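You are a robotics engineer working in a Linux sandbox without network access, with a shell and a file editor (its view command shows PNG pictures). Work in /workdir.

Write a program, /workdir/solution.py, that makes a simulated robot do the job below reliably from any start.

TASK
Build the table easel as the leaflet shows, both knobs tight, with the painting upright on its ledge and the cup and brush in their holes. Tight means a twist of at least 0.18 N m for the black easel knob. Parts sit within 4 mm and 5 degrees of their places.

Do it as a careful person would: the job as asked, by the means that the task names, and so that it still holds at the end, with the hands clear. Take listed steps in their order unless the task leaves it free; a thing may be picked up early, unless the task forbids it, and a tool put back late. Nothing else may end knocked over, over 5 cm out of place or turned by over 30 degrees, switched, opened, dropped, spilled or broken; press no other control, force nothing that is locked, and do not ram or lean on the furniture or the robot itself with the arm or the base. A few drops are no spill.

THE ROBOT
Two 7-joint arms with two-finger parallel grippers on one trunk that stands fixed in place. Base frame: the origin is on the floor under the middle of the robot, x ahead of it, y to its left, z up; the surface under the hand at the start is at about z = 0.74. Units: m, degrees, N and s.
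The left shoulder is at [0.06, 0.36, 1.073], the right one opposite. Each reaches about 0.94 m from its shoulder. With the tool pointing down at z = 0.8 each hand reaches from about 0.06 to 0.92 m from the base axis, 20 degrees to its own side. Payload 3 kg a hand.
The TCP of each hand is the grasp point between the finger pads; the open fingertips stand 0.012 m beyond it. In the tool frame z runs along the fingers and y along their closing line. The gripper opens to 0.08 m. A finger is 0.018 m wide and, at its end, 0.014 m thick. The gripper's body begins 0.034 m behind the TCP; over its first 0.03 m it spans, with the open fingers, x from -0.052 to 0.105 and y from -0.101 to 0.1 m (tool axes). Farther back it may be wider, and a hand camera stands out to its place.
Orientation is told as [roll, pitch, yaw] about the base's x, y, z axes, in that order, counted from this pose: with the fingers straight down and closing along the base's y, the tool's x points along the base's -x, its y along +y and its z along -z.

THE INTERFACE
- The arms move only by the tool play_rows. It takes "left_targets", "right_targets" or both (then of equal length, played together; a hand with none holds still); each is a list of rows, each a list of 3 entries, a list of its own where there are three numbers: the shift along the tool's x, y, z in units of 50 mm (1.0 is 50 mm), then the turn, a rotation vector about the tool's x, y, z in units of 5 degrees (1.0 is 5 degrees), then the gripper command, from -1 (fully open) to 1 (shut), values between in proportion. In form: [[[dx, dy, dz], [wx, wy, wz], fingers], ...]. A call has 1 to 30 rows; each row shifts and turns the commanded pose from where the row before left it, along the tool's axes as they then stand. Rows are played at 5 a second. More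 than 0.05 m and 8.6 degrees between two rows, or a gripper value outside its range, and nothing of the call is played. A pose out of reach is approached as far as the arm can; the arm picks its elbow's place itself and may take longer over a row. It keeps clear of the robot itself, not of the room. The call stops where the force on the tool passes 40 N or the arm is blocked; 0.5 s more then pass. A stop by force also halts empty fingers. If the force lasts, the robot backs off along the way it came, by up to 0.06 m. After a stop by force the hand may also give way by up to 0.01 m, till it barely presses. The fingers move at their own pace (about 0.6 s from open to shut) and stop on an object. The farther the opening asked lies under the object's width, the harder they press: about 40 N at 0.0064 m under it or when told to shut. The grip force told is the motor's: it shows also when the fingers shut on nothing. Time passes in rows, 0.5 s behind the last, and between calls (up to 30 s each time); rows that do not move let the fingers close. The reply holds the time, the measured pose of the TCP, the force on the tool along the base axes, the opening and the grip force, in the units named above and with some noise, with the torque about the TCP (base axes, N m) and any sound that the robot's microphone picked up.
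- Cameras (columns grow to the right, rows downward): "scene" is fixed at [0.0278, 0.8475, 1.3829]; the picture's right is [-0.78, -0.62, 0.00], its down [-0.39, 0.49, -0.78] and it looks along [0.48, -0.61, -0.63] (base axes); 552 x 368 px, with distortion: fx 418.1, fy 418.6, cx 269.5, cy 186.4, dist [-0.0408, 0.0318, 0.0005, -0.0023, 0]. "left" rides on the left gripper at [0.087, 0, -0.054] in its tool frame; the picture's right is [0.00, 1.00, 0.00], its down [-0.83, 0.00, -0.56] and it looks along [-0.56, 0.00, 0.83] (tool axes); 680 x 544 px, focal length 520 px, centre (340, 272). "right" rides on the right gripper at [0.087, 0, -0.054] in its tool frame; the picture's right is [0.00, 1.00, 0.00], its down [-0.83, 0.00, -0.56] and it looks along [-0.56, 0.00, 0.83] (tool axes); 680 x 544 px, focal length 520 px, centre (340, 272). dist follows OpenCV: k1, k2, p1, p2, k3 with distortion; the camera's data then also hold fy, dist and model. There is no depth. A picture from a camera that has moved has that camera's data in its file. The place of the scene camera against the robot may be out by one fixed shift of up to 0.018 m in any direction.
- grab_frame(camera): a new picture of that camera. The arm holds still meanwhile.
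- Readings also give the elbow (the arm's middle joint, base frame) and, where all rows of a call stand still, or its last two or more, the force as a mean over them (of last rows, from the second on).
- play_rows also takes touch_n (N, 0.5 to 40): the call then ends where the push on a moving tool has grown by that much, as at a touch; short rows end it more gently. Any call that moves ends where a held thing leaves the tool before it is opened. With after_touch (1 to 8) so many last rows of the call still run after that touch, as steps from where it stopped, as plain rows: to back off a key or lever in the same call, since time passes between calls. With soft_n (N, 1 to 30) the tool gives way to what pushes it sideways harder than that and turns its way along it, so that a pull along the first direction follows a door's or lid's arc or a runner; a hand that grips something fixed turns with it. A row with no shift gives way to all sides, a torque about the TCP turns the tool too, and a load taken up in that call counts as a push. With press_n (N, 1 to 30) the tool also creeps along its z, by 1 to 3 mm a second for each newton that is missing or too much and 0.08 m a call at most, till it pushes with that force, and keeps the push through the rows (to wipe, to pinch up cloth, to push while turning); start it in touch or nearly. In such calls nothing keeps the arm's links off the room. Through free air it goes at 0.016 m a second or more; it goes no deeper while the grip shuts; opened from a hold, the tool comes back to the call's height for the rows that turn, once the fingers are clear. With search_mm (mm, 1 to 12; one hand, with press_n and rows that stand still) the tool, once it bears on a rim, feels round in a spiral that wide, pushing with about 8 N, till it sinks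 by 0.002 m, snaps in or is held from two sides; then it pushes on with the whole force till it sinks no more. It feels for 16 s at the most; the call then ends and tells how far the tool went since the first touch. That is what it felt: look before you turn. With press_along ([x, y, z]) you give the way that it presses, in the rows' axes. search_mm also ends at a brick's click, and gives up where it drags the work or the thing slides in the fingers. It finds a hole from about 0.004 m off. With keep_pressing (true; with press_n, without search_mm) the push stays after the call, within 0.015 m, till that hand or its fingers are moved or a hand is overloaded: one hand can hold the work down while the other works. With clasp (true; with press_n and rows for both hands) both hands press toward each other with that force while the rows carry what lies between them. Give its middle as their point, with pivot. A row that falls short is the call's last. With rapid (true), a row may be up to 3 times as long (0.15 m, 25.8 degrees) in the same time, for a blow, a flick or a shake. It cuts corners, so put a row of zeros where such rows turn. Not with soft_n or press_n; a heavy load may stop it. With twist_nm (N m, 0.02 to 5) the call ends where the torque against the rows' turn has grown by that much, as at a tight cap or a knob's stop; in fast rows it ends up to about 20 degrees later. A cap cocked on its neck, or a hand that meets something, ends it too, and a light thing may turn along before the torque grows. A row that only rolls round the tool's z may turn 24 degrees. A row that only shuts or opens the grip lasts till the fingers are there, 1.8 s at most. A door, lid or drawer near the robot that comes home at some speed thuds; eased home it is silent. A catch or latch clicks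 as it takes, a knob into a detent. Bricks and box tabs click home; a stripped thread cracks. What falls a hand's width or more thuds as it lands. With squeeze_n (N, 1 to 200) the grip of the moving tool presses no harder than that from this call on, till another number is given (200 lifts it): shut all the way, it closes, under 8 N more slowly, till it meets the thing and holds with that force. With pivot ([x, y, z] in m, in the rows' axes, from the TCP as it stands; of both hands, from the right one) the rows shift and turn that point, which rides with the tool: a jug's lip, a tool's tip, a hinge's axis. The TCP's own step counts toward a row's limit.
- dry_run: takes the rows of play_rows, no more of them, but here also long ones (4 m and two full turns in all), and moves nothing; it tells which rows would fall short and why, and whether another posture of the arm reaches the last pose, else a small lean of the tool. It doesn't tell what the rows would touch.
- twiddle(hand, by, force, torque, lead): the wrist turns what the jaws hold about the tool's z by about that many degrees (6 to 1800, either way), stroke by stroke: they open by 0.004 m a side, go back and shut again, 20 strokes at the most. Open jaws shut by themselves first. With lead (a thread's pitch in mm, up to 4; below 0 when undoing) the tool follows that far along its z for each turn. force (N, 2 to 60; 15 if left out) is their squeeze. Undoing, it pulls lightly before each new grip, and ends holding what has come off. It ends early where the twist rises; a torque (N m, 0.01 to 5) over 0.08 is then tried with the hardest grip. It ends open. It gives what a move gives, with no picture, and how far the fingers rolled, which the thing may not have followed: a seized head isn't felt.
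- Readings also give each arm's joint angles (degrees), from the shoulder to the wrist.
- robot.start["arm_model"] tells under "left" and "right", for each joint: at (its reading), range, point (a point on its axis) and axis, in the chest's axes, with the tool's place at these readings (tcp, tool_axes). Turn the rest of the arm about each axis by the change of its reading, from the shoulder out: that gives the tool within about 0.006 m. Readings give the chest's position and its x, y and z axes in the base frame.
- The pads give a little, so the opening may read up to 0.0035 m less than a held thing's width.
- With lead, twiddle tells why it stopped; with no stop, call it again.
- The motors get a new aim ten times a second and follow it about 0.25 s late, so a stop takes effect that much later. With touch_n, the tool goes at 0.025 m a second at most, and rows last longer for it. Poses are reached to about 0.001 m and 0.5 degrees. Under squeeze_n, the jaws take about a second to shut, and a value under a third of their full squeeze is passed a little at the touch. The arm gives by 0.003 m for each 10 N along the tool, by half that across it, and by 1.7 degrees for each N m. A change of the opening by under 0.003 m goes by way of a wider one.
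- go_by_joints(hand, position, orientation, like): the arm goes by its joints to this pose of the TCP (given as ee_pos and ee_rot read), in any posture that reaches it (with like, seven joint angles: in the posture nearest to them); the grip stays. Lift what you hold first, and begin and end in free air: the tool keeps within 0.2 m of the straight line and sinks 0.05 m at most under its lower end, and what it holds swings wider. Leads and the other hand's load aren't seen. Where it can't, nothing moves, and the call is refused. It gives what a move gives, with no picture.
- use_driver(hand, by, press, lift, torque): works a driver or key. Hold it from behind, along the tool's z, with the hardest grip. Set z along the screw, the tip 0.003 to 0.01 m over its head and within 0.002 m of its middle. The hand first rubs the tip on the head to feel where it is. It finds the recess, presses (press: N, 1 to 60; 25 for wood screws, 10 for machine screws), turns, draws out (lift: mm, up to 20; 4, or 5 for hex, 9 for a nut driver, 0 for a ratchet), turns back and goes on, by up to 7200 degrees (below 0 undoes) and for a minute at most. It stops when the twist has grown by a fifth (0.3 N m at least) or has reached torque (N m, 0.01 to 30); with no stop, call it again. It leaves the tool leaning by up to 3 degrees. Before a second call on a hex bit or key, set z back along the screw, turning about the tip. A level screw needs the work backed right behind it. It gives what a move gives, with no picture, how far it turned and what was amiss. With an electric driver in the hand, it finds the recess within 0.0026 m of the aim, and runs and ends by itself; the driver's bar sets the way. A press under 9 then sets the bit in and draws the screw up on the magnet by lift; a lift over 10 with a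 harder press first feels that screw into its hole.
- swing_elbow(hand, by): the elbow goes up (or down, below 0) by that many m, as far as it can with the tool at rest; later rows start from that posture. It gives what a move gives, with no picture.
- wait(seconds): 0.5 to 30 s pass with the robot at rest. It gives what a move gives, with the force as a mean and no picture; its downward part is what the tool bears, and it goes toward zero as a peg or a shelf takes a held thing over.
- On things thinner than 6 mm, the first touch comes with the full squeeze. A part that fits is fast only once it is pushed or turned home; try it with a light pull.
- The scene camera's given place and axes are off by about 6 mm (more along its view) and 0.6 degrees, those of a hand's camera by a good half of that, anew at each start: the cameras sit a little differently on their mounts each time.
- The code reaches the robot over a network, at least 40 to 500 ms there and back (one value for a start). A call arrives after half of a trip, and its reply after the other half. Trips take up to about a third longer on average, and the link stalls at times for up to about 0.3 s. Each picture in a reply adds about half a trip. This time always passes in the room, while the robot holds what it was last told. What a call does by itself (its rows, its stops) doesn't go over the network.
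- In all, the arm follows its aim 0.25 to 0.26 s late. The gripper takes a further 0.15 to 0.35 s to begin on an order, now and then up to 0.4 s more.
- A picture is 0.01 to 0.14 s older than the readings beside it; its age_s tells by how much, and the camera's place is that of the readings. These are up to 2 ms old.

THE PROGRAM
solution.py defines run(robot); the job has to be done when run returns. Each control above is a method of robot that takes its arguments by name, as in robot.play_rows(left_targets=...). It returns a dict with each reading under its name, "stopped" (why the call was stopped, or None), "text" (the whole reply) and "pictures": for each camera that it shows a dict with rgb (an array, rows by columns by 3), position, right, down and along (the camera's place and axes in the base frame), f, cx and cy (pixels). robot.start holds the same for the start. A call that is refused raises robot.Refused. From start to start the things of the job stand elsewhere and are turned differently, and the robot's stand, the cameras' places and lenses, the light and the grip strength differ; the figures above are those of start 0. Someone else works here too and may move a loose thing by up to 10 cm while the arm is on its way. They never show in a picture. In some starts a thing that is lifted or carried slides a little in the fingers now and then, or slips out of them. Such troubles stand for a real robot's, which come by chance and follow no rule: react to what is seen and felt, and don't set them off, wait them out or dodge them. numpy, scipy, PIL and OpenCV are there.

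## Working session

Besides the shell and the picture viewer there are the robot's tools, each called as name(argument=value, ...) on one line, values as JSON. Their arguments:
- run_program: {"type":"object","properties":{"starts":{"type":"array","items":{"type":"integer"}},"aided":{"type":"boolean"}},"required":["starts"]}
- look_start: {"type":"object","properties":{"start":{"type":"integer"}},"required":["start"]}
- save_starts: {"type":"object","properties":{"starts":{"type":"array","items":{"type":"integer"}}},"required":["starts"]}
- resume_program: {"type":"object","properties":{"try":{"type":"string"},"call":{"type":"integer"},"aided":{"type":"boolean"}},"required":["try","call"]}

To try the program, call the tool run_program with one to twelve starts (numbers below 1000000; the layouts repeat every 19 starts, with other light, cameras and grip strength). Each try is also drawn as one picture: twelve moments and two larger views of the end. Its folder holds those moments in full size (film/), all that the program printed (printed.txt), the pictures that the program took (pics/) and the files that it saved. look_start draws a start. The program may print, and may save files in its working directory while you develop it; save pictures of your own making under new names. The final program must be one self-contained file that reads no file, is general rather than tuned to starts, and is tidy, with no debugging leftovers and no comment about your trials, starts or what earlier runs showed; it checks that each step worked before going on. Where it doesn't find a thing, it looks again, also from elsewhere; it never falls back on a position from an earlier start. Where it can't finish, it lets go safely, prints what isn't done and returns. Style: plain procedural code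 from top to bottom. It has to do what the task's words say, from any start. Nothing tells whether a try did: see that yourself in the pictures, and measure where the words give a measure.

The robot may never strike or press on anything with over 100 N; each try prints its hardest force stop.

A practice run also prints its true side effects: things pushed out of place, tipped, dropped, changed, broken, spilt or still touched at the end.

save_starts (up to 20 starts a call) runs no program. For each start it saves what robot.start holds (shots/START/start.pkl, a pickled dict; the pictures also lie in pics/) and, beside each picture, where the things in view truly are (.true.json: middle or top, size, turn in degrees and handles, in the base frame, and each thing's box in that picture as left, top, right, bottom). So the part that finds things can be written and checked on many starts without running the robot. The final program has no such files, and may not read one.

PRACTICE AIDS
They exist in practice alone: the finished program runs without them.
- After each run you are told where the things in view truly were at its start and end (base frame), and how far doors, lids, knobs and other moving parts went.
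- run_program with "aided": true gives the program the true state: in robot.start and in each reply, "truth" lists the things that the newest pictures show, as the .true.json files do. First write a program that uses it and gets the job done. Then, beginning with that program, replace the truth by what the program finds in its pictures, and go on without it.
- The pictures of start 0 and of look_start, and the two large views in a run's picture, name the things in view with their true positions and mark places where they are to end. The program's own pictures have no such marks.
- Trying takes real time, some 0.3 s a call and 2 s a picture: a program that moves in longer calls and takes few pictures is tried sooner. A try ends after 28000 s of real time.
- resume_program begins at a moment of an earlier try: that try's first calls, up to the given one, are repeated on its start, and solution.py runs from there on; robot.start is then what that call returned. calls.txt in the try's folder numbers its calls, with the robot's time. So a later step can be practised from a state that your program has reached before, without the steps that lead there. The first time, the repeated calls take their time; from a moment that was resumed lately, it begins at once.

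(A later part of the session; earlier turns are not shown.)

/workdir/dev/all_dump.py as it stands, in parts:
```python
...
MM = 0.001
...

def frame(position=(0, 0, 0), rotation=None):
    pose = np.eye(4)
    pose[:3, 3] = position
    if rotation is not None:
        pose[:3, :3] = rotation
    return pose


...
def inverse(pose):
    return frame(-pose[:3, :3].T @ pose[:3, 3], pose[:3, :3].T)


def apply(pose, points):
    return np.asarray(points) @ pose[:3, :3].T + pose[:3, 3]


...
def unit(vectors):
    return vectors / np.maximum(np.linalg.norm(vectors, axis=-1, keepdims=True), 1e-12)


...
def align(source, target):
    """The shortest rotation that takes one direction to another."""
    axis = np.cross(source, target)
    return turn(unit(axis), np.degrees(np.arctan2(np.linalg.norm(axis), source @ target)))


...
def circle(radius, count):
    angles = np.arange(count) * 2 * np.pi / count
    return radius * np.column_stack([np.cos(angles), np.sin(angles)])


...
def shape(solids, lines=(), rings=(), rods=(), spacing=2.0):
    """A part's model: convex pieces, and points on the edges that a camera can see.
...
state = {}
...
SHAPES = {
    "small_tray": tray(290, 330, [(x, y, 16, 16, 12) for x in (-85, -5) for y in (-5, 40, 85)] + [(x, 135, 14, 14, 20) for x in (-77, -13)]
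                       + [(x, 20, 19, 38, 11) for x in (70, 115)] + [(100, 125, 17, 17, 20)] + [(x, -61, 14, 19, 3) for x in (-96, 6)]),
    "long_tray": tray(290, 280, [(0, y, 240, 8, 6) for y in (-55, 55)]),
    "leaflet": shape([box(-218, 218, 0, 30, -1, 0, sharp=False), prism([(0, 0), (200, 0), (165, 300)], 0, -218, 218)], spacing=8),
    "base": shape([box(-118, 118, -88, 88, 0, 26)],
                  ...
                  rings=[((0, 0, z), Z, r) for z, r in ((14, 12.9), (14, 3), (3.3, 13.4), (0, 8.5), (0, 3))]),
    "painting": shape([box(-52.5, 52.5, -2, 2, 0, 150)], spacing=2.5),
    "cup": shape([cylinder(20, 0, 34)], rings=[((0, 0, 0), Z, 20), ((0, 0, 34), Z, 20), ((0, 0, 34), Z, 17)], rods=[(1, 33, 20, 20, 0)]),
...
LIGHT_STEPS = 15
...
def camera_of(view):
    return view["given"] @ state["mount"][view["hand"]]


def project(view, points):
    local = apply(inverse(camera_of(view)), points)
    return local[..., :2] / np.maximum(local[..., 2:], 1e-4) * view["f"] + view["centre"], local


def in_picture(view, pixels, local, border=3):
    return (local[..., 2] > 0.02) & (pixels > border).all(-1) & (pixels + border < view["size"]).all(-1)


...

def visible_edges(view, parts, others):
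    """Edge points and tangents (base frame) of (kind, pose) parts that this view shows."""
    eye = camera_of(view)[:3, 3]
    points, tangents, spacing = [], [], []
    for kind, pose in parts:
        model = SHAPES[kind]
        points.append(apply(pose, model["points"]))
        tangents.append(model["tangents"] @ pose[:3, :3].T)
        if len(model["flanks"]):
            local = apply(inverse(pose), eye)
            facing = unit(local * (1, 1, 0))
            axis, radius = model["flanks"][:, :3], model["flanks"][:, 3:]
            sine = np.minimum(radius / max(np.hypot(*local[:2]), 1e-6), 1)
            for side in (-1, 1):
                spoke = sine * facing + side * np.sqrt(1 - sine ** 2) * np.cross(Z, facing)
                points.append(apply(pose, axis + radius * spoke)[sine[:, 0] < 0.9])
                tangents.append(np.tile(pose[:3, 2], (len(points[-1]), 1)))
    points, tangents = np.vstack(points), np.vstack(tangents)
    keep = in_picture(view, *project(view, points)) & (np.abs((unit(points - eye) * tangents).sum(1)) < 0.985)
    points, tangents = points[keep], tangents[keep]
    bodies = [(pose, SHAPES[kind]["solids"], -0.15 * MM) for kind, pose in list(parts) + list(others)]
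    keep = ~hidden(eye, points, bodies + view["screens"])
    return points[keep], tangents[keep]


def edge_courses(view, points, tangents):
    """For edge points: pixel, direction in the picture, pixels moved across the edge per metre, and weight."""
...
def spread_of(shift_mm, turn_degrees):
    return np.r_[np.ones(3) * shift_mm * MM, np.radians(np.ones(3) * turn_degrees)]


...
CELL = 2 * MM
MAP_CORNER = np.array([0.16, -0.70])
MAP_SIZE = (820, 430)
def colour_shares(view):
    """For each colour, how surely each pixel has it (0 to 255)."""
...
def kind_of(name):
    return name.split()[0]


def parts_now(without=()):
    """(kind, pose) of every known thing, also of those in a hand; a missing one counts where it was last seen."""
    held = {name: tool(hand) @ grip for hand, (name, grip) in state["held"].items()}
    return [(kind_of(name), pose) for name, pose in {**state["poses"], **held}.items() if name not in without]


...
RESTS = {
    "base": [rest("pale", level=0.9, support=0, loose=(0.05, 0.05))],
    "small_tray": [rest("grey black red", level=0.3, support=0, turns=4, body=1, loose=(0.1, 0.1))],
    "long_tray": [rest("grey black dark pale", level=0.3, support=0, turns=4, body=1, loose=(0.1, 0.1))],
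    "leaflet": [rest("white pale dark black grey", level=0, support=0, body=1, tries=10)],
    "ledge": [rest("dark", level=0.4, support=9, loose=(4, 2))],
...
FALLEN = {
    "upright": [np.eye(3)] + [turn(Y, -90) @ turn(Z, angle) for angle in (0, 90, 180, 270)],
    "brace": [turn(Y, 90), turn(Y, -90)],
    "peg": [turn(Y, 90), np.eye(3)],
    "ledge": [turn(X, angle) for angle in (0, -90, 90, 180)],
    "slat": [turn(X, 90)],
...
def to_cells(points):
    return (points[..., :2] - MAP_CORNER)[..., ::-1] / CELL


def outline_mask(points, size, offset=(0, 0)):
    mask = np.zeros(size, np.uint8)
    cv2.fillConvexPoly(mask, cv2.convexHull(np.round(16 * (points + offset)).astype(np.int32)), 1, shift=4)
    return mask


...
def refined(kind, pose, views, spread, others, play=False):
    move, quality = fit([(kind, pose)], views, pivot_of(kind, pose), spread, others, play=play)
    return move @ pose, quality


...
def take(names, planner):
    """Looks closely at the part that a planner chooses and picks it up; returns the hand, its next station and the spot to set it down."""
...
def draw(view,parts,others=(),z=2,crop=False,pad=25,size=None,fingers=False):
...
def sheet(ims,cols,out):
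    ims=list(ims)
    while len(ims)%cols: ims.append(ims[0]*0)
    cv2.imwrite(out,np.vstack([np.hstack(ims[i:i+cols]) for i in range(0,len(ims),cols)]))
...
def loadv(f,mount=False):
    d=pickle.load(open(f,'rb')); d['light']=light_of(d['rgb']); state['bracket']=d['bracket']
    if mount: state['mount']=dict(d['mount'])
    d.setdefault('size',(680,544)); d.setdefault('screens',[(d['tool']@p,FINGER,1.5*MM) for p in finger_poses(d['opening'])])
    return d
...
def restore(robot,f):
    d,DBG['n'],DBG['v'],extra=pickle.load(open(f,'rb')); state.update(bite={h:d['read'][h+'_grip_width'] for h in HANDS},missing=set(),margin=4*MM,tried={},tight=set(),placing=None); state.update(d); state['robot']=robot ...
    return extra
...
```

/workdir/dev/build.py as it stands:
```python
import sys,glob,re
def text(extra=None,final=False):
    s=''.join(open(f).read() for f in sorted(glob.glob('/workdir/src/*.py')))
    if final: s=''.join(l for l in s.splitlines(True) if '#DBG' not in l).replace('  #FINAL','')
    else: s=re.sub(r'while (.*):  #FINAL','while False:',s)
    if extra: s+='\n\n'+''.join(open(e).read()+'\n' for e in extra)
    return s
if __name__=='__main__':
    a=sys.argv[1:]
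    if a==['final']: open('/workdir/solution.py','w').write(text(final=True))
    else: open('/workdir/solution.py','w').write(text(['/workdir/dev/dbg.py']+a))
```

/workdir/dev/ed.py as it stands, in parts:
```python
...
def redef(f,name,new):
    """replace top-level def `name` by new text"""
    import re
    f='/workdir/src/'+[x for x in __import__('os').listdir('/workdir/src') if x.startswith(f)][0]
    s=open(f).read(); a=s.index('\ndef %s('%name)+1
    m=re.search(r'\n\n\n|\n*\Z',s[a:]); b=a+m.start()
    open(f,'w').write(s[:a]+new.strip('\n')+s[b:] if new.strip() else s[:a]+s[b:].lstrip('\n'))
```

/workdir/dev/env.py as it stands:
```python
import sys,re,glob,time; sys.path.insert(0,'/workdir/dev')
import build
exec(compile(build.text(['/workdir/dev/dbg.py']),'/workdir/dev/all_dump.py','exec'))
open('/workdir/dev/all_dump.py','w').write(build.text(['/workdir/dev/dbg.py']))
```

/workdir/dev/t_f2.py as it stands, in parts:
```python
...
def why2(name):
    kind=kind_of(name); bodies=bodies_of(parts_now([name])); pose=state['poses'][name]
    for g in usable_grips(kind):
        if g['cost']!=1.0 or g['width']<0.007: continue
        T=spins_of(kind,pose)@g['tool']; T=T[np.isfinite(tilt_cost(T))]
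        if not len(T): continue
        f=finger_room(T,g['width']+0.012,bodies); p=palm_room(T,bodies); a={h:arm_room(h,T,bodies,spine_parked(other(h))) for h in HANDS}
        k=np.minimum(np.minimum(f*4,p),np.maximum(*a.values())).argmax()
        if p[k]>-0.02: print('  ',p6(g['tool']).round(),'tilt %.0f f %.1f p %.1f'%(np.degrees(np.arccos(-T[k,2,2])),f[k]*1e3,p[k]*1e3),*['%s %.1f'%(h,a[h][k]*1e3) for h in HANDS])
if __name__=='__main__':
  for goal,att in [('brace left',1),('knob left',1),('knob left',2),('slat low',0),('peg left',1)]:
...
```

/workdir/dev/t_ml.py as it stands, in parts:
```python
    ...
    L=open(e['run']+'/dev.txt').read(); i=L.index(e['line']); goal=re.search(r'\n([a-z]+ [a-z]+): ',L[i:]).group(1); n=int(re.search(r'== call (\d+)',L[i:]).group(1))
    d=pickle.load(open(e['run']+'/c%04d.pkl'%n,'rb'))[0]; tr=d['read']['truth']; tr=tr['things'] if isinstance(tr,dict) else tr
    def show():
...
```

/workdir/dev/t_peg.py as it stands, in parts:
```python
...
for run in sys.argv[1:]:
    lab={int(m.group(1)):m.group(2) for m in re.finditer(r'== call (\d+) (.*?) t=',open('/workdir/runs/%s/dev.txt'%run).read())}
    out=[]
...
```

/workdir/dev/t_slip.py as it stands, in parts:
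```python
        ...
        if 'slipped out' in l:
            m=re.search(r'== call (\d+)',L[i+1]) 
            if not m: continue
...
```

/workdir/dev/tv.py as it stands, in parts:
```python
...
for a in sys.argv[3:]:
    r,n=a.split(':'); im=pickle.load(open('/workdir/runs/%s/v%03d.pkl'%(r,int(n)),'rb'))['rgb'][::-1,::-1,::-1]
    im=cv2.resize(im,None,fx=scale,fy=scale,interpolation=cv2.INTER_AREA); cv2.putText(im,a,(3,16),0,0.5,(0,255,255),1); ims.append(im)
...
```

View /workdir/dev/a.png

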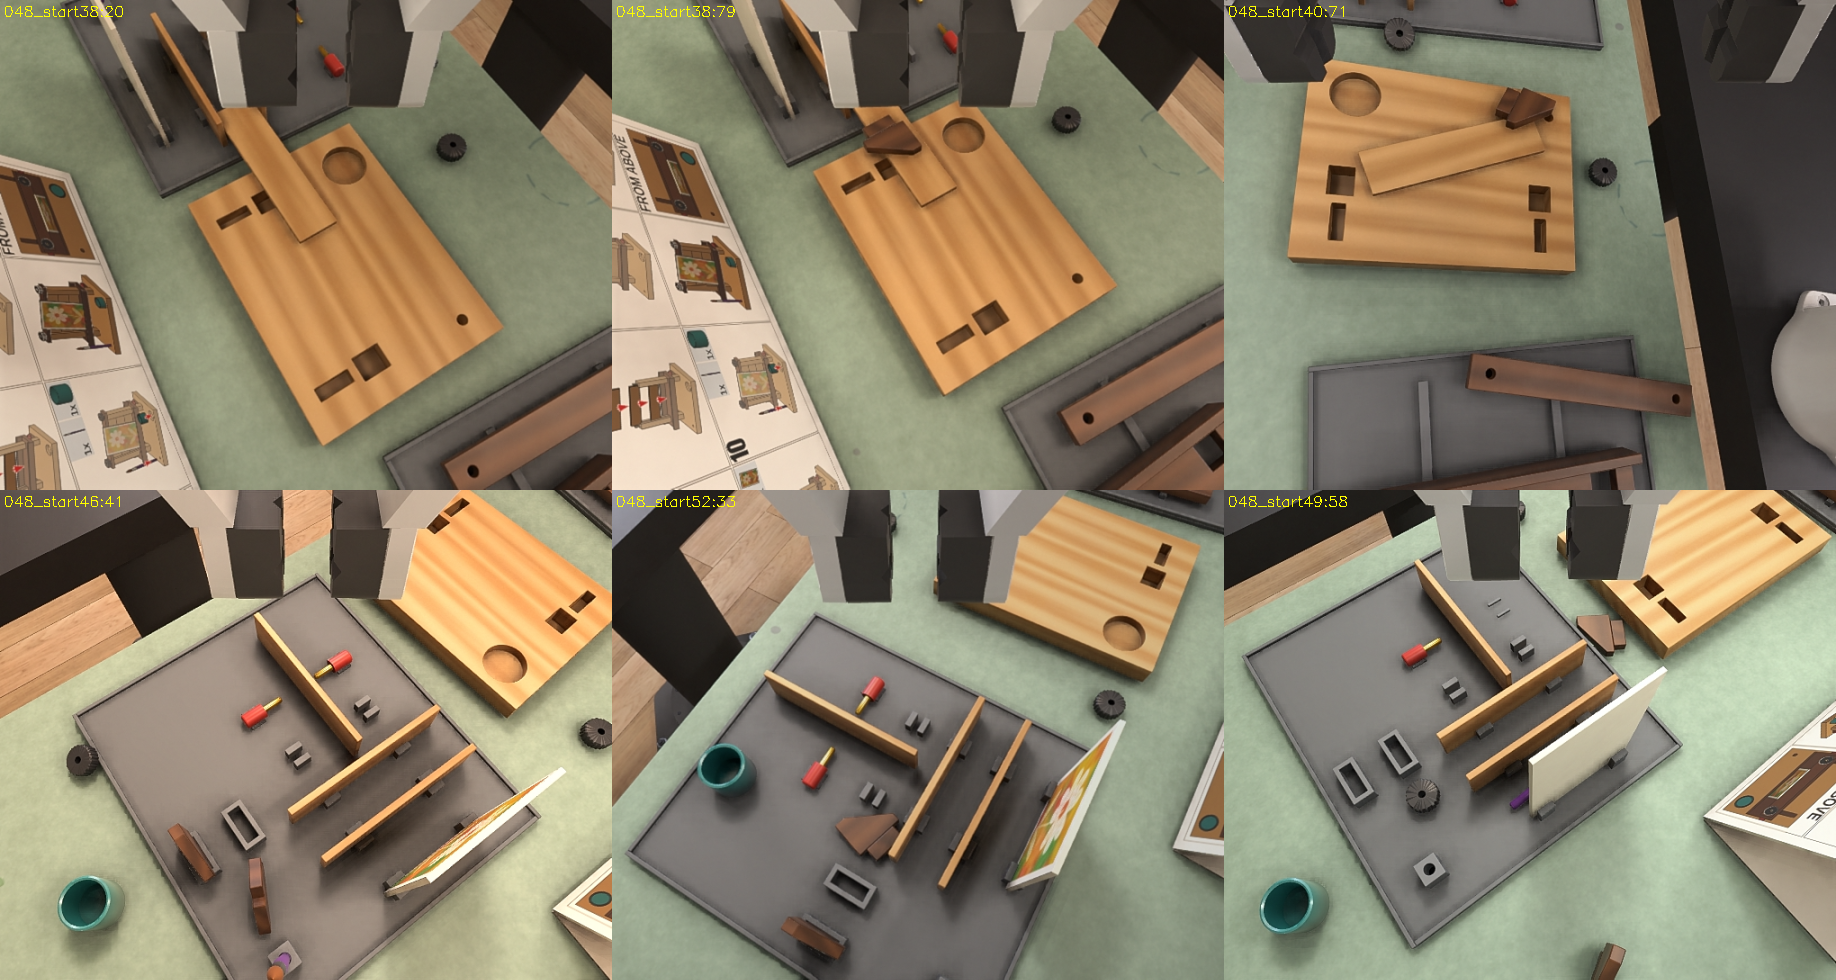

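```bash
cd /workdir; cp -r src src_c10; cd dev; cat ed.py; python3 - <<'EOF'
from ed import *
redef('30','hidden','''def first_hits(eye, points, bodies):
    """The share of the way from the eye to each point at which a (pose, pieces, growth) body is met; 1 if none is."""
    first = np.ones(len(points))
    for pose, pieces, growth in bodies:
        back = inverse(pose)
        start = apply(back, eye)
        rays = apply(back, points) - start
        length = np.linalg.norm(rays, axis=1)
        for piece in pieces:
            offset = piece["middle"] - start
            near = np.nonzero(offset @ offset - (rays @ offset / length) ** 2 < (piece["radius"] + abs(growth)) ** 2)[0]
            if len(near):
                normals = piece["planes"][:, :3]
                rate = rays[near] @ normals.T
                cross = (growth - normals @ start - piece["planes"][:, 3]) / np.where(rate == 0, 1e-12, rate)
                enter = np.maximum(np.where(rate < 0, cross, 0).max(1), 0)
                first[near] = np.minimum(first[near], np.where(enter < np.where(rate >= 0, cross, 1).min(1), enter, 1))
    return first
''')
redef('30','visible_edges','''def edges_from(eye, parts):
    """Edge points and tangents (base frame) of (kind, pose) parts, with the outlines that their round sides show to an eye."""
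    points, tangents = [], []
    for kind, pose in parts:
        model = SHAPES[kind]
        points.append(apply(pose, model["points"]))
        tangents.append(model["tangents"] @ pose[:3, :3].T)
        if len(model["flanks"]):
            local = apply(inverse(pose), eye)
            facing = unit(local * (1, 1, 0))
            axis, radius = model["flanks"][:, :3], model["flanks"][:, 3:]
            sine = np.minimum(radius / max(np.hypot(*local[:2]), 1e-6), 1)
            for side in (-1, 1):
                spoke = sine * facing + side * np.sqrt(1 - sine ** 2) * np.cross(Z, facing)
                points.append(apply(pose, axis + radius * spoke)[sine[:, 0] < 0.9])
                tangents.append(np.tile(pose[:3, 2], (len(points[-1]), 1)))
    return np.vstack(points), np.vstack(tangents)


def screens_of(parts, growth=-0.15 * MM):
    return [(pose, SHAPES[kind]["solids"], growth) for kind, pose in parts]


def visible_edges(view, parts, others):
    """The edge points and tangents of some parts that a view shows."""
    eye = camera_of(view)[:3, 3]
    points, tangents = edges_from(eye, parts)
    keep = in_picture(view, *project(view, points)) & (np.abs((unit(points - eye) * tangents).sum(1)) < 0.985)
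    points, tangents = points[keep], tangents[keep]
    keep = first_hits(eye, points, screens_of([*parts, *others]) + view["screens"]) == 1
    return points[keep], tangents[keep]
''')
EOF
grep -n "hidden(" ../src/*.py *.py | grep -v all_dump
cat > ../src/55_fallen.py <<'EOF'


# ---------------------------------------------------------------- finding a part that may lie any way up

SIDES = Rotation.from_euler("yz", [(np.arccos(1 - (k + 0.5) / 75), 2.39996 * k) for k in range(150)]).apply(Z).astype(np.float32)
COURSES, EDGE_POINTS, FACE_POINTS = 8, 36, 18


def evenly(points, count):
    return points[np.linspace(0, len(points) - 1, count).astype(int)]


def aspects(kind):
    """What a part shows to each of the sides: points on its edges, their neighbours along the edges, and points on its faces,
    all counted from its middle; and how much edge and face that is."""
    model, part, samples, amounts = SHAPES[kind], [(kind, np.eye(4))], [], []
    radius = np.linalg.norm(model["corners"] - model["middle"], axis=1).max()
    net = radius * np.array(list(itertools.product(*[np.linspace(-1.3, 1.3, 61)] * 2, [-1])))
    for side in SIDES:
        eye, behind = model["middle"] + 0.45 * side, model["middle"] + net @ align(Z, side).T
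        points, tangents = edges_from(eye, part)
        keep = (first_hits(eye, points, screens_of(part)) == 1) & (np.abs(tangents @ side) < 0.9)
        hits = first_hits(eye, behind, screens_of(part))
        faces = (eye + hits[:, None] * (behind - eye))[hits < 1]
        samples.append(np.vstack([evenly(points[keep], EDGE_POINTS), evenly((points + 2 * MM * tangents)[keep], EDGE_POINTS), evenly(faces, FACE_POINTS)]))
        amounts.append((keep.sum(), len(faces)))
    return np.float32(samples - model["middle"]), np.float32(amounts / np.max(amounts, axis=0))


def course_of(along):
    return np.round(np.arctan2(along[..., 1], along[..., 0]) * COURSES / np.pi).astype(int) % COURSES


def clues(view, kind, known):
    """Maps of a view: how far the known things let it see, and what speaks for or against a part's face or edge at each pixel.
    Colours and edges that the known things account for count neither way."""
    camera, (width, height) = camera_of(view), view["size"]
    pixels = np.dstack(np.meshgrid(np.arange(0.5, width, 2), np.arange(0.5, height, 2))).reshape(-1, 2)
    eye, far = camera[:3, 3], apply(camera, np.column_stack([(pixels - view["centre"]) / view["f"], np.ones(len(pixels))]))
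    whole = lambda values: cv2.resize(np.float32(values).reshape(height // 2, -1), view["size"], interpolation=cv2.INTER_NEAREST)
    ground = (eye[2] - state["table"]) / np.maximum(eye[2] - far[:, 2], 1e-3)
    depth = np.minimum(first_hits(eye, far, screens_of(known) + view["screens"]), ground)
    cells = np.clip(to_cells(eye + depth[:, None] * (far - eye)), 0, np.array(MAP_SIZE) - 1).astype(int)
    alike = [part for part in known if part[0] in ("leaflet", "painting") or RESTS[part[0]][0]["colours"][0] == RESTS[kind][0]["colours"][0]]
    explained = whole((first_hits(eye, far, screens_of(alike, 2.5 * MM)) < depth) | (state["top"][cells[:, 1], cells[:, 0]] == 0))
    share = sum(colour_shares(view)[colour] / np.float32(255) for lying in RESTS[kind] for colour in lying["colours"]).clip(0, 1)

    tones = np.cbrt(view["light"] / np.float32(LIGHT_STEPS))
    slopes = np.array([cv2.Sobel(tones, cv2.CV_32F, *order, scale=1 / 8) for order in ((1, 0), (0, 1))])
    steep = [contrast_of(np.tensordot(np.float32(way), slopes, 1)) for way in circle(1, 2 * COURSES)[:COURSES]]
    old_pixels, old_along, _, _ = edge_courses(view, *visible_edges(view, known, []))
    edges = []
    for course in range(COURSES):
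        contrast, old = np.maximum(steep[course - COURSES // 2] - steep[course], 0) ** 2, np.zeros((height, width), np.uint8)
        old[tuple(old_pixels[(course_of(old_along) - course + 1) % COURSES < 3].astype(int).T[::-1])] = 1
        old = cv2.dilate(old, np.ones((7, 7), np.uint8))
        fresh = cv2.dilate(contrast / (contrast + 0.2 ** 2) * (1 - old), np.ones((3, 3), np.uint8))
        edges.append(np.maximum(fresh, 0.3 * old))
    return {"view": view, "depth": whole(depth), "face": share * (2 - explained) - 1, "edge": np.array(edges)}


def read_off(maps, layer, local):
    """A map's values at points in the camera's axes, and 0 at those that are hidden; for edges, neighbours follow the points."""
    view = maps["view"]
    pixels = local[..., :2] * (np.float32(view["f"]) / np.maximum(local[..., 2:], np.float32(0.01))) + np.float32(view["centre"] + 0.5)
    course = 0
    if layer.ndim == 3:
        pixels, ahead = np.split(pixels, 2, axis=1)
        course, local = course_of(ahead - pixels), local[:, :pixels.shape[1]]
    (width, height), (columns, rows) = view["size"], np.moveaxis(pixels.astype(int), -1, 0)
    inside = (columns > 0) & (columns < width) & (rows > 0) & (rows < height)
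    index = (rows * width + columns) * inside
    return layer.take(index + course * width * height) * (inside & (local[..., 2] < maps["depth"].take(index) + 4 * MM))


def evidence(all_maps, looks, turns, middles):
    """How much the views speak for a part in each of many poses, given as rotations and middles; 1 would be all in full view."""
    (samples, amounts), total = looks, np.zeros(len(turns))
    for maps, first in itertools.product(all_maps, range(0, len(turns), 2000)):
        back = inverse(camera_of(maps["view"]))
        axes, origins = np.float32(back[:3, :3] @ turns[first:first + 2000]), np.float32(apply(back, middles[first:first + 2000]))[:, None]
        sides = ((origins @ axes)[:, 0] @ SIDES.T).argmin(1)
        local = samples[sides] @ axes.transpose(0, 2, 1) + origins
        total[first:first + 2000] += (amounts[sides, 0] * read_off(maps, maps["soft"], local[:, :-FACE_POINTS]).mean(1)
                                      + 0.4 * amounts[sides, 1] * read_off(maps, maps["face"], local[:, -FACE_POINTS:]).mean(1))
    return total


def soften(all_maps, blur):
    for maps in all_maps:
        wide = np.ones((int(blur) | 1,) * 2, np.uint8)
        maps["soft"] = np.array([cv2.GaussianBlur(cv2.dilate(edge, wide), (0, 0), blur / 2) for edge in maps["edge"]]) - 0.3


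def scatter_poses(kind, all_maps, known, last, dice, count):
    """Random poses of a part that rests on the table or on a known thing, most of them where its colour shows."""
    levels = np.full((2, *state["top"].shape), state["table"])
    for other_kind, pose in known:
        for corners in [apply(pose, piece["corners"]) for piece in SHAPES[other_kind]["solids"]]:
            covered, top = outline_mask(to_cells(corners), state["top"].shape) > 0, corners[:, 2].max()
            for level in levels[int(top > state["table"] + 0.03):]:
                level[covered] = np.maximum(level[covered], top)
    layer, rows, columns = np.nonzero([state["top"], state["top"] * (levels[1] > levels[0])])
    spots = np.column_stack([MAP_CORNER + CELL * np.column_stack([rows, columns]), levels[layer, rows, columns]])
    hue = sum(read_off(maps, maps["face"], np.float32(apply(inverse(camera_of(maps["view"])), spots + 0.008 * Z))) for maps in all_maps)
    odds = np.exp(np.clip(hue, -4, 3) - np.linalg.norm(spots[:, :2] - last[:2], axis=1) / 0.12)
    spots = spots[dice.choice(len(spots), count, p=odds / odds.sum())]
    attitudes = np.array([RESTS[kind][0]["rotation"]] + FALLEN[kind])
    tips = dice.normal(size=(count, 3)) * dice.choice((0.01, 0.15, 0.7), (count, 1), p=(0.5, 0.3, 0.2))
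    turns = Rotation.from_rotvec(np.outer(dice.uniform(0, 2 * np.pi, count), Z)) * Rotation.from_rotvec(tips)
    turns = turns.as_matrix() @ attitudes[dice.integers(len(attitudes), size=count)]
    return turns, spots - np.outer((turns[:, 2] @ (SHAPES[kind]["corners"] - SHAPES[kind]["middle"]).T).min(1), Z)


def search_fallen(name, views):
    """Like search, for a part that may lie anywhere and any way up: tries many poses and breeds the best of them."""
    kind, dice = kind_of(name), np.random.default_rng(len(state["tried"].get(name, [])))
    known, middle = parts_now([name, *state["missing"]]), SHAPES[kind]["middle"]
    all_maps, looks, size = [clues(view, kind, known) for view in views], aspects(kind), np.ptp(SHAPES[kind]["corners"], axis=0)
    turns, middles = scatter_poses(kind, all_maps, known, apply(state["poses"][name], middle), dice, 60000)
    for blur, kept in ((7, 500), (7, 300), (5, 200), (5, 120), (3, 80), (3, 50), (2, 30), (1.5, 30), (1.5, 30)):
        soften(all_maps, blur)
        best = np.argsort(-evidence(all_maps, looks, turns, middles))[:kept]
        steps = dice.normal(size=(kept, 5000 // kept, 6)) * dice.uniform(0, blur * 0.6 * MM, (kept, 5000 // kept, 1))
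        steps[:, 0] = 0
        spins = Rotation.from_rotvec(steps[..., 3:].reshape(-1, 3) * 2.5 / np.sqrt(size @ size - size ** 2)).as_matrix()
        turns = (turns[best, None] @ spins.reshape(kept, -1, 3, 3)).reshape(-1, 3, 3)
        middles = (middles[best, None] + steps[..., :3]).reshape(-1, 3)
        best = evidence(all_maps, looks, turns, middles).reshape(kept, -1).argmax(1) + np.arange(kept) * steps.shape[1]
        turns, middles = turns[best], middles[best]
    results, values = [(0.0, None)], evidence(all_maps, looks, turns, middles)
    DBG["cands"] = []  #DBG
    for k in np.argsort(-values)[:8]:
        pose, quality = refined(kind, frame(middles[k], turns[k]) @ frame(-middle), views, spread_of(1.5, 3), known)
        value = evidence(all_maps, looks, pose[None, :3, :3], apply(pose, middle)[None])[0]
        DBG["cands"].append((values[k], value, quality, pose))  #DBG
        tried = [np.linalg.norm(apply(pose, middle) - spot) < 0.015 for spot in state["tried"].get(name, [])]
        results.append((quality * max(value, 0) ** 0.5 * 0.8 ** sum(tried), pose))
    DBG["maps"] = all_maps  #DBG
    value, pose = max(results, key=lambda result: result[0])
    return pose, value
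EOF
python3 - <<'EOF'
from ed import *
redef('30','steepness','''def contrast_of(slope):
    grey = slope.mean(-1, keepdims=True)
    return np.sqrt(grey[..., 0] ** 2 + 3 * ((slope - grey) ** 2).sum(-1))


def steepness(tones):
    return contrast_of(tones[:, 2:] - tones[:, :-2])
''')
EOF
cat > t_find.py <<'EOF'
from env import *
import os,ast
def events(pat):
    out=[]
    for f in sorted(glob.glob('/workdir/runs/%s/dev.txt'%pat)):
        d=os.path.dirname(f); ck=None; seen=set()
        for l in open(f):
            m=re.match(r'== call (\d+)',l)
            if m: ck=int(m[1])
            m=re.match(r'    find (\D+(?: \d)?) (\d\.\d\d) (\[[^\]]*\]|None) (\[.*\]) (\[[\d, ]*\])$',l.rstrip())
            if m and ck and m[1]!='base' and len(ast.literal_eval(m[5])):
                out.append((d,ck,m[1],float(m[2]),m[3],ast.literal_eval(m[4]),ast.literal_eval(m[5])))
    return out
def setup_event(e):
    d,ck,name,val,old,truth,ids=e
    restore(None,d+'/c%04d.pkl'%ck); views=[loadv(d+'/v%03d.pkl'%i,True) for i in ids]
    state['poses']=dict(views[0]['poses']); state['tried']={}; state['missing'].add(name)
    return views
if __name__=='__main__':
    E=events(sys.argv[1]); only=[int(a) for a in sys.argv[2:] if a.isdigit()]; kinds=[a for a in sys.argv[2:] if not a.isdigit()]
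    ims=[]; last=None
    for k,e in enumerate(E):
        d,ck,name,val,old,truth,ids=e; kind=kind_of(name)
        key=(d,name,len(ids)>3,str(truth)[:14]); 
        if only and k not in only or kinds and kind not in kinds or not only and key in [(x[0],x[2],len(x[6])>3,str(x[5])[:14]) for x in E[:k]]: continue
        views=setup_event(e); t=time.time()
        pose,value=search_fallen(name,views); t=time.time()-t
        mid=apply(pose,SHAPES[kind]['middle']) if pose is not None else np.zeros(3)
        err=min([(np.linalg.norm(mid-c)*1000,tl,c) for c,y,tl in truth] or [(-1,0,0)])
        c=DBG['cands'][0]
        print(k,d[-11:],name,len(ids),'val %.2f (ev %.2f %.2f q %.2f)'%(value,*c[:3]),(mid*1000).round(),'tilt %.0f'%(np.degrees(np.arccos(pose[2,2])) if pose is not None else 0),'| err %.0f tilt %d'%err[:2],'| old %.2f  %.1fs'%(val,t),flush=True)
        if pose is not None:
            known=parts_now([name,*state['missing']]); v=max(views,key=lambda v:len(visible_edges(v,[(kind,pose)],known)[0]))
            im=draw(v,[(kind,pose)],known,crop=True,size=260); cv2.putText(im,'%d %.2f'%(k,value),(3,16),0,0.6,(0,255,255),2); ims.append(im)
    sheet(ims,7,'/workdir/dev/a.png')
EOF
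export OMP_NUM_THREADS=1 OPENBLAS_NUM_THREADS=1; time python3 t_find.py '048_start38'
```

```text
def sub(f,a,b,cnt=1):
    f='/workdir/src/'+[x for x in __import__('os').listdir('/workdir/src') if x.startswith(f)][0] if len(f)==2 else f
    s=open(f).read(); assert a in s,(f,a); open(f,'w').write(s.replace(a,b) if cnt==0 else s.replace(a,b,cnt))
def redef(f,name,new):
    """replace top-level def `name` by new text"""
    import re
    f='/workdir/src/'+[x for x in __import__('os').listdir('/workdir/src') if x.startswith(f)][0]
    s=open(f).read(); a=s.index('\ndef %s('%name)+1
    m=re.search(r'\n\n\n|\n*\Z',s[a:]); b=a+m.start()
    open(f,'w').write(s[:a]+new.strip('\n')+s[b:] if new.strip() else s[:a]+s[b:].lstrip('\n'))
0 048_start38 slat 1 3 val 1.11 (ev 1.59 1.53 q 0.89) [594. 122. 768.] tilt 89 | err 1 tilt 90 | old 0.70  4.0s
3 048_start38 slat 1 8 val 1.39 (ev 2.37 2.27 q 0.91) [594. 122. 769.] tilt 89 | err 1 tilt 90 | old 0.59  9.4s
7 048_start38 brace 2 3 val 1.20 (ev 1.84 1.74 q 0.89) [605. 129. 777.] tilt 92 | err 1 tilt 90 | old 0.45  3.8s
8 048_start38 brace 2 8 val 1.38 (ev 2.40 2.10 q 0.95) [605. 130. 776.] tilt 94 | err 1 tilt 90 | old 0.46  8.6s
15 048_start38 knob 2 3 val 1.27 (ev 2.29 1.96 q 0.85) [481. 253. 747.] tilt 177 | err 342 tilt 0 | old 0.76  3.6s
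16 048_start38 peg 2 3 val 1.14 (ev 2.51 2.33 q 0.74) [505.  57. 752.] tilt 99 | err 1 tilt 90 | old 0.69  3.5sTraceback (most recent call last):
  File "/workdir/dev/t_find.py", line 27, in <module>
    pose,value=search_fallen(name,views); t=time.time()-t
               ~~~~~~~~~~~~~^^^^^^^^^^^^
  File "/workdir/dev/all_dump.py", line 1238, in search_fallen
    all_maps, looks, size = [clues(view, kind, known) for view in views], aspects(kind), np.ptp(SHAPES[kind]["corners"], axis=0)
                                                                          ~~~~~~~^^^^^^
  File "/workdir/dev/all_dump.py", line 1144, in aspects
    samples.append(np.vstack([evenly(points[keep], EDGE_POINTS), evenly((points + 2 * MM * tangents)[keep], EDGE_POINTS), evenly(faces, FACE_POINTS)]))
                              ~~~~~~^^^^^^^^^^^^^^^^^^^^^^^^^^^
  File "/workdir/dev/all_dump.py", line 1129, in evenly
    return points[np.linspace(0, len(points) - 1, count).astype(int)]
           ~~~~~~^^^^^^^^^^^^^^^^^^^^^^^^^^^^^^^^^^^^^^^^^^^^^^^^^^^^
IndexError: index 0 is out of bounds for axis 0 with size 0

real	0m35.494s
user	0m34.905s
sys	0m0.476s
```

```bash
cd /workdir/dev; python3 - <<'EOF'
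from ed import *
redef('55','evenly','''def evenly(weights, count):
    """So many places in a row of weights, each as often as its weight says."""
    return np.searchsorted(np.cumsum(weights), (np.arange(count) + 0.5) / count * weights.sum())
''')
redef('55','aspects','''def aspects(kind):
    """What a part shows to each of the sides: points on its edges, their neighbours along the edges, and points on its faces,
    all counted from its middle; and how much edge and face that is."""
    model, part, samples, amounts = SHAPES[kind], [(kind, np.eye(4))], [], []
    radius = np.linalg.norm(model["corners"] - model["middle"], axis=1).max()
    net = radius * np.array(list(itertools.product(*[np.linspace(-1.3, 1.3, 61)] * 2, [-1])))
    for side in SIDES:
        eye, behind = model["middle"] + 0.45 * side, model["middle"] + net @ align(Z, side).T
        points, tangents = edges_from(eye, part)
        lengths = (first_hits(eye, points, screens_of(part)) == 1) * np.linalg.norm(np.cross(tangents, side), axis=1)
        hits = first_hits(eye, behind, screens_of(part))
        edge, face = evenly(lengths, EDGE_POINTS), evenly(hits < 1, FACE_POINTS)
        samples.append(np.vstack([points[edge], points[edge] + 2 * MM * tangents[edge], eye + hits[face, None] * (behind[face] - eye)]))
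        amounts.append((lengths.sum(), (hits < 1).sum()))
    return np.float32(samples - model["middle"]), np.float32(amounts / np.max(amounts, axis=0))
''')
EOF
export OMP_NUM_THREADS=1 OPENBLAS_NUM_THREADS=1; time python3 t_find.py '04[68]_start*'
```

```text
0 046_start52 brace 1 3 val 1.45 (ev 2.27 2.14 q 0.98) [631. 161. 772.] tilt 90 | err 1 tilt 90 | old 0.80  4.5s
1 046_start53 knob 2 3 val 1.33 (ev 2.41 2.28 q 0.87) [696. -87. 754.] tilt 9 | err 289 tilt 0 | old 0.63  4.2s
2 046_start53 knob 2 3 val 0.39 (ev 0.74 0.55 q 0.23) [738. -79. 748.] tilt 41 | err 390 tilt 0 | old 0.60  4.3s
3 046_start53 knob 2 8 val 1.63 (ev 3.76 3.72 q 0.84) [695. -87. 753.] tilt 4 | err 383 tilt 0 | old 0.58  10.2s
6 046_start54 brace 2 3 val 1.22 (ev 1.75 1.68 q 0.94) [ 509. -183.  776.] tilt 19 | err 2 tilt 21 | old 0.32  4.0s
7 046_start54 brace 2 8 val 1.13 (ev 1.48 1.40 q 0.94) [ 509. -183.  777.] tilt 20 | err 1 tilt 21 | old 0.65  10.1s
8 046_start57 slat 2 3 val 1.12 (ev 2.25 2.15 q 0.76) [522.  93. 752.] tilt 82 | err 1 tilt 97 | old 0.67  4.3s
11 046_start57 slat 2 8 val 1.54 (ev 3.18 3.04 q 0.88) [512.  96. 752.] tilt 95 | err 1 tilt 95 | old 0.51  10.2s
14 046_start58 rail 3 val 1.53 (ev 2.64 2.54 q 0.96) [552. 294. 746.] tilt 1 | err 1 tilt 0 | old 0.82  4.6s
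15 046_start60 knob 1 3 val 1.02 (ev 2.44 2.32 q 0.67) [347. 180. 751.] tilt 179 | err 57 tilt 0 | old 0.89  4.0s
16 048_start38 slat 1 3 val 1.14 (ev 1.64 1.64 q 0.89) [593. 122. 768.] tilt 90 | err 1 tilt 90 | old 0.70  4.4s
19 048_start38 slat 1 8 val 1.49 (ev 2.57 2.58 q 0.92) [594. 122. 769.] tilt 89 | err 1 tilt 90 | old 0.59  10.5s
23 048_start38 brace 2 3 val 1.25 (ev 2.07 1.92 q 0.90) [605. 129. 777.] tilt 91 | err 1 tilt 90 | old 0.45  4.5s
24 048_start38 brace 2 8 val 1.52 (ev 2.77 2.59 q 0.94) [605. 130. 777.] tilt 93 | err 1 tilt 90 | old 0.46  9.4s
31 048_start38 knob 2 3 val 1.34 (ev 2.43 2.28 q 0.84) [481. 253. 747.] tilt 179 | err 342 tilt 0 | old 0.76  4.0s
32 048_start38 peg 2 3 val 1.15 (ev 2.61 2.42 q 0.73) [505.  58. 752.] tilt 96 | err 1 tilt 90 | old 0.69  4.1s
33 048_start38 brush 3 val 0.98 (ev 1.03 0.94 q 1.00) [ 659. -165.  839.] tilt 4 | err 16 tilt 4 | old 0.77  4.0s
34 048_start40 slat 2 3 val 1.02 (ev 1.10 1.08 q 0.98) [449.  98. 784.] tilt 0 | err 1 tilt 0 | old 0.61  4.6s
39 048_start40 slat 2 8 val 1.01 (ev 1.27 1.16 q 0.91) [449.  98. 786.] tilt 1 | err 2 tilt 0 | old 0.63  10.0s
40 048_start40 brace 2 3 val 1.19 (ev 1.68 1.63 q 0.93) [379.  83. 776.] tilt 82 | err 2 tilt 81 | old 0.68  4.2s
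42 048_start40 brace 2 8 val 1.03 (ev 1.36 1.23 q 0.91) [380.  82. 776.] tilt 95 | err 2 tilt 81 | old 0.41  10.1s
45 048_start40 knob 1 3 val 1.35 (ev 2.25 2.11 q 0.91) [249. 104. 753.] tilt 92 | err 261 tilt 21 | old 0.74  4.1s
46 048_start40 peg 2 3 val 1.24 (ev 2.59 2.55 q 0.75) [ 410. -157.  754.] tilt 89 | err 2 tilt 90 | old 0.64  3.9s
47 048_start40 brush 3 val 1.39 (ev 2.44 2.21 q 0.89) [388.  12. 746.] tilt 91 | err 14 tilt 89 | old 0.69  4.0s
48 048_start40 brush 3 val 1.46 (ev 2.44 2.37 q 0.94) [339.   9. 746.] tilt 91 | err 27 tilt 89 | old 0.73  3.9s
49 048_start40 cup 3 val 1.38 (ev 2.46 2.33 q 0.88) [ 603. -340.  758.] tilt 1 | err 2 tilt 0 | old 0.81  4.1s
50 048_start40 cup 3 val 0.39 (ev 0.20 0.18 q 0.93) [ 277. -214.  772.] tilt 132 | err 570 tilt 44 | old 0.07  3.7s
51 048_start40 cup 8 val 0.62 (ev 0.62 0.47 q 0.75) [689.  62. 757.] tilt 42 | err 689 tilt 61 | old 0.07  9.4s
53 048_start40 cup 8 val 0.48 (ev 0.58 0.42 q 0.69) [685.  58. 750.] tilt 18 | err 689 tilt 59 | old 0.07  9.5s
54 048_start43 slat 1 3 val 1.47 (ev 2.45 2.27 q 0.97) [ 503. -101.  755.] tilt 71 | err 1 tilt 108 | old 0.82  4.1s
56 048_start43 brace 1 3 val 1.05 (ev 1.27 1.22 q 0.94) [ 550. -249.  769.] tilt 1 | err 1 tilt 0 | old 0.70  4.0s
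58 048_start43 brace 1 8 val 0.67 (ev 0.79 0.73 q 0.79) [771. -36. 791.] tilt 30 | err 291 tilt 0 | old 0.74  9.8s
59 048_start43 brush 3 val 1.27 (ev 2.31 2.27 q 0.81) [ 613. -223.  752.] tilt 90 | err 21 tilt 89 | old 0.64  4.0s
60 048_start43 cup 3 val 1.30 (ev 2.12 1.93 q 0.94) [631. 125. 779.] tilt 21 | err 1 tilt 22 | old 0.82  4.4s
61 048_start46 slat 1 3 val 1.18 (ev 2.35 2.26 q 0.78) [506.  59. 764.] tilt 87 | err 1 tilt 92 | old 0.59  4.2s
62 048_start46 slat 1 8 val 1.60 (ev 3.10 3.02 q 0.92) [506.  59. 765.] tilt 88 | err 1 tilt 92 | old 0.73  10.1s
63 048_start46 brace 2 3 val 1.15 (ev 1.25 1.55 q 0.93) [ 608. -150.  758.] tilt 143 | err 1 tilt 143 | old 0.37  4.1s
64 048_start46 brace 2 8 val 1.83 (ev 3.72 3.75 q 0.94) [ 609. -149.  758.] tilt 143 | err 1 tilt 143 | old 0.55  9.9s
67 048_start46 brace 2 3 val 1.06 (ev 1.37 1.32 q 0.91) [459. 151. 777.] tilt 140 | err 1 tilt 143 | old 0.50  4.1s
68 048_start46 brace 2 8 val 1.21 (ev 1.74 1.69 q 0.91) [460. 151. 779.] tilt 143 | err 2 tilt 143 | old 0.41  9.7s
71 048_start46 knob 1 3 val 1.52 (ev 2.78 2.71 q 0.90) [639. 204. 747.] tilt 178 | err 475 tilt 22 | old 0.83  4.0s
73 048_start46 peg 2 3 val 1.34 (ev 2.34 2.19 q 0.88) [473.  32. 754.] tilt 87 | err 1 tilt 90 | old 0.80  3.8s
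74 048_start46 brush 3 val 0.49 (ev 0.39 0.32 q 0.86) [326. 386. 811.] tilt 7 | err 859 tilt 89 | old 0.00  3.8s
75 048_start46 brush 8 val 0.72 (ev 0.92 0.53 q 0.97) [620.  -7. 754.] tilt 90 | err 888 tilt 89 | old 0.08  9.2s
78 048_start46 cup 3 val 1.42 (ev 2.46 2.05 q 0.93) [498. -83. 765.] tilt 89 | err 1 tilt 90 | old 0.88  4.0s
79 048_start49 slat 2 3 val 1.27 (ev 1.68 1.64 q 0.99) [ 489. -172.  765.] tilt 0 | err 1 tilt 0 | old 0.71  4.5s
80 048_start49 brace 1 3 val 1.35 (ev 2.24 2.06 q 0.92) [521. -54. 745.] tilt 91 | err 1 tilt 90 | old 0.73  4.1s
81 048_start49 knob 1 3 val 1.45 (ev 2.74 2.57 q 0.87) [454. 165. 773.] tilt 4 | err 233 tilt 0 | old 0.73  4.2s
82 048_start49 peg 1 3 val 1.26 (ev 1.68 1.49 q 0.99) [471.   6. 773.] tilt 89 | err 1 tilt 90 | old 0.81  4.0s
83 048_start49 brush 3 val 1.14 (ev 1.79 1.75 q 0.85) [ 610. -157.  748.] tilt 93 | err 4 tilt 89 | old 0.59  4.3s
84 048_start49 brush 8 val 1.14 (ev 2.75 2.70 q 0.68) [ 610. -158.  748.] tilt 92 | err 3 tilt 89 | old 0.50  10.1s
85 048_start49 brush 3 val 0.73 (ev 1.19 1.10 q 0.67) [ 611. -156.  751.] tilt 89 | err 2 tilt 89 | old 0.41  4.2s
86 048_start49 brush 8 val 1.05 (ev 2.64 2.53 q 0.64) [ 611. -152.  752.] tilt 85 | err 3 tilt 89 | old 0.45  10.1s
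91 048_start49 cup 3 val 1.53 (ev 2.88 2.84 q 0.90) [ 580. -419.  758.] tilt 1 | err 1 tilt 0 | old 0.83  4.0s
92 048_start52 slat 1 3 val 1.42 (ev 2.17 2.14 q 0.97) [619.  33. 762.] tilt 97 | err 1 tilt 84 | old 0.72  4.1s
93 048_start52 brace 2 3 val 1.37 (ev 2.26 2.12 q 0.94) [ 596. -181.  751.] tilt 88 | err 1 tilt 90 | old 0.59  4.1s
94 048_start52 brace 2 8 val 1.72 (ev 3.35 3.21 q 0.96) [ 596. -181.  751.] tilt 90 | err 1 tilt 90 | old 0.53  9.9s
103 048_start52 knob 1 3 val 1.57 (ev 2.72 2.67 q 0.95) [486. 153. 747.] tilt 179 | err 1 tilt 180 | old 0.87  4.0s
104 048_start52 knob 1 3 val 1.60 (ev 2.83 2.77 q 0.95) [458. 139. 747.] tilt 178 | err 1 tilt 180 | old 0.86  3.9s
105 048_start52 knob 1 3 val 1.43 (ev 2.78 2.64 q 0.88) [549. 120. 774.] tilt 179 | err 1 tilt 180 | old 0.76  4.3s
106 048_start52 peg 2 3 val 1.20 (ev 2.21 2.15 q 0.77) [ 524. -153.  754.] tilt 91 | err 1 tilt 90 | old 0.72  4.1s
108 048_start52 brush 3 val 1.44 (ev 2.36 2.32 q 0.93) [ 497. -149.  765.] tilt 103 | err 2 tilt 103 | old 0.65  4.0s
109 048_start52 cup 3 val 0.63 (ev 2.18 1.81 q 0.43) [ 532. -140.  765.] tilt 9 | err 1 tilt 90 | old 0.64  4.3s
111 048_start52 cup 8 val 0.79 (ev 3.63 3.39 q 0.42) [ 533. -141.  762.] tilt 4 | err 4 tilt 90 | old 0.36  10.1s
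real	6m13.336s
user	5m57.273s
sys	0m3.470s
```

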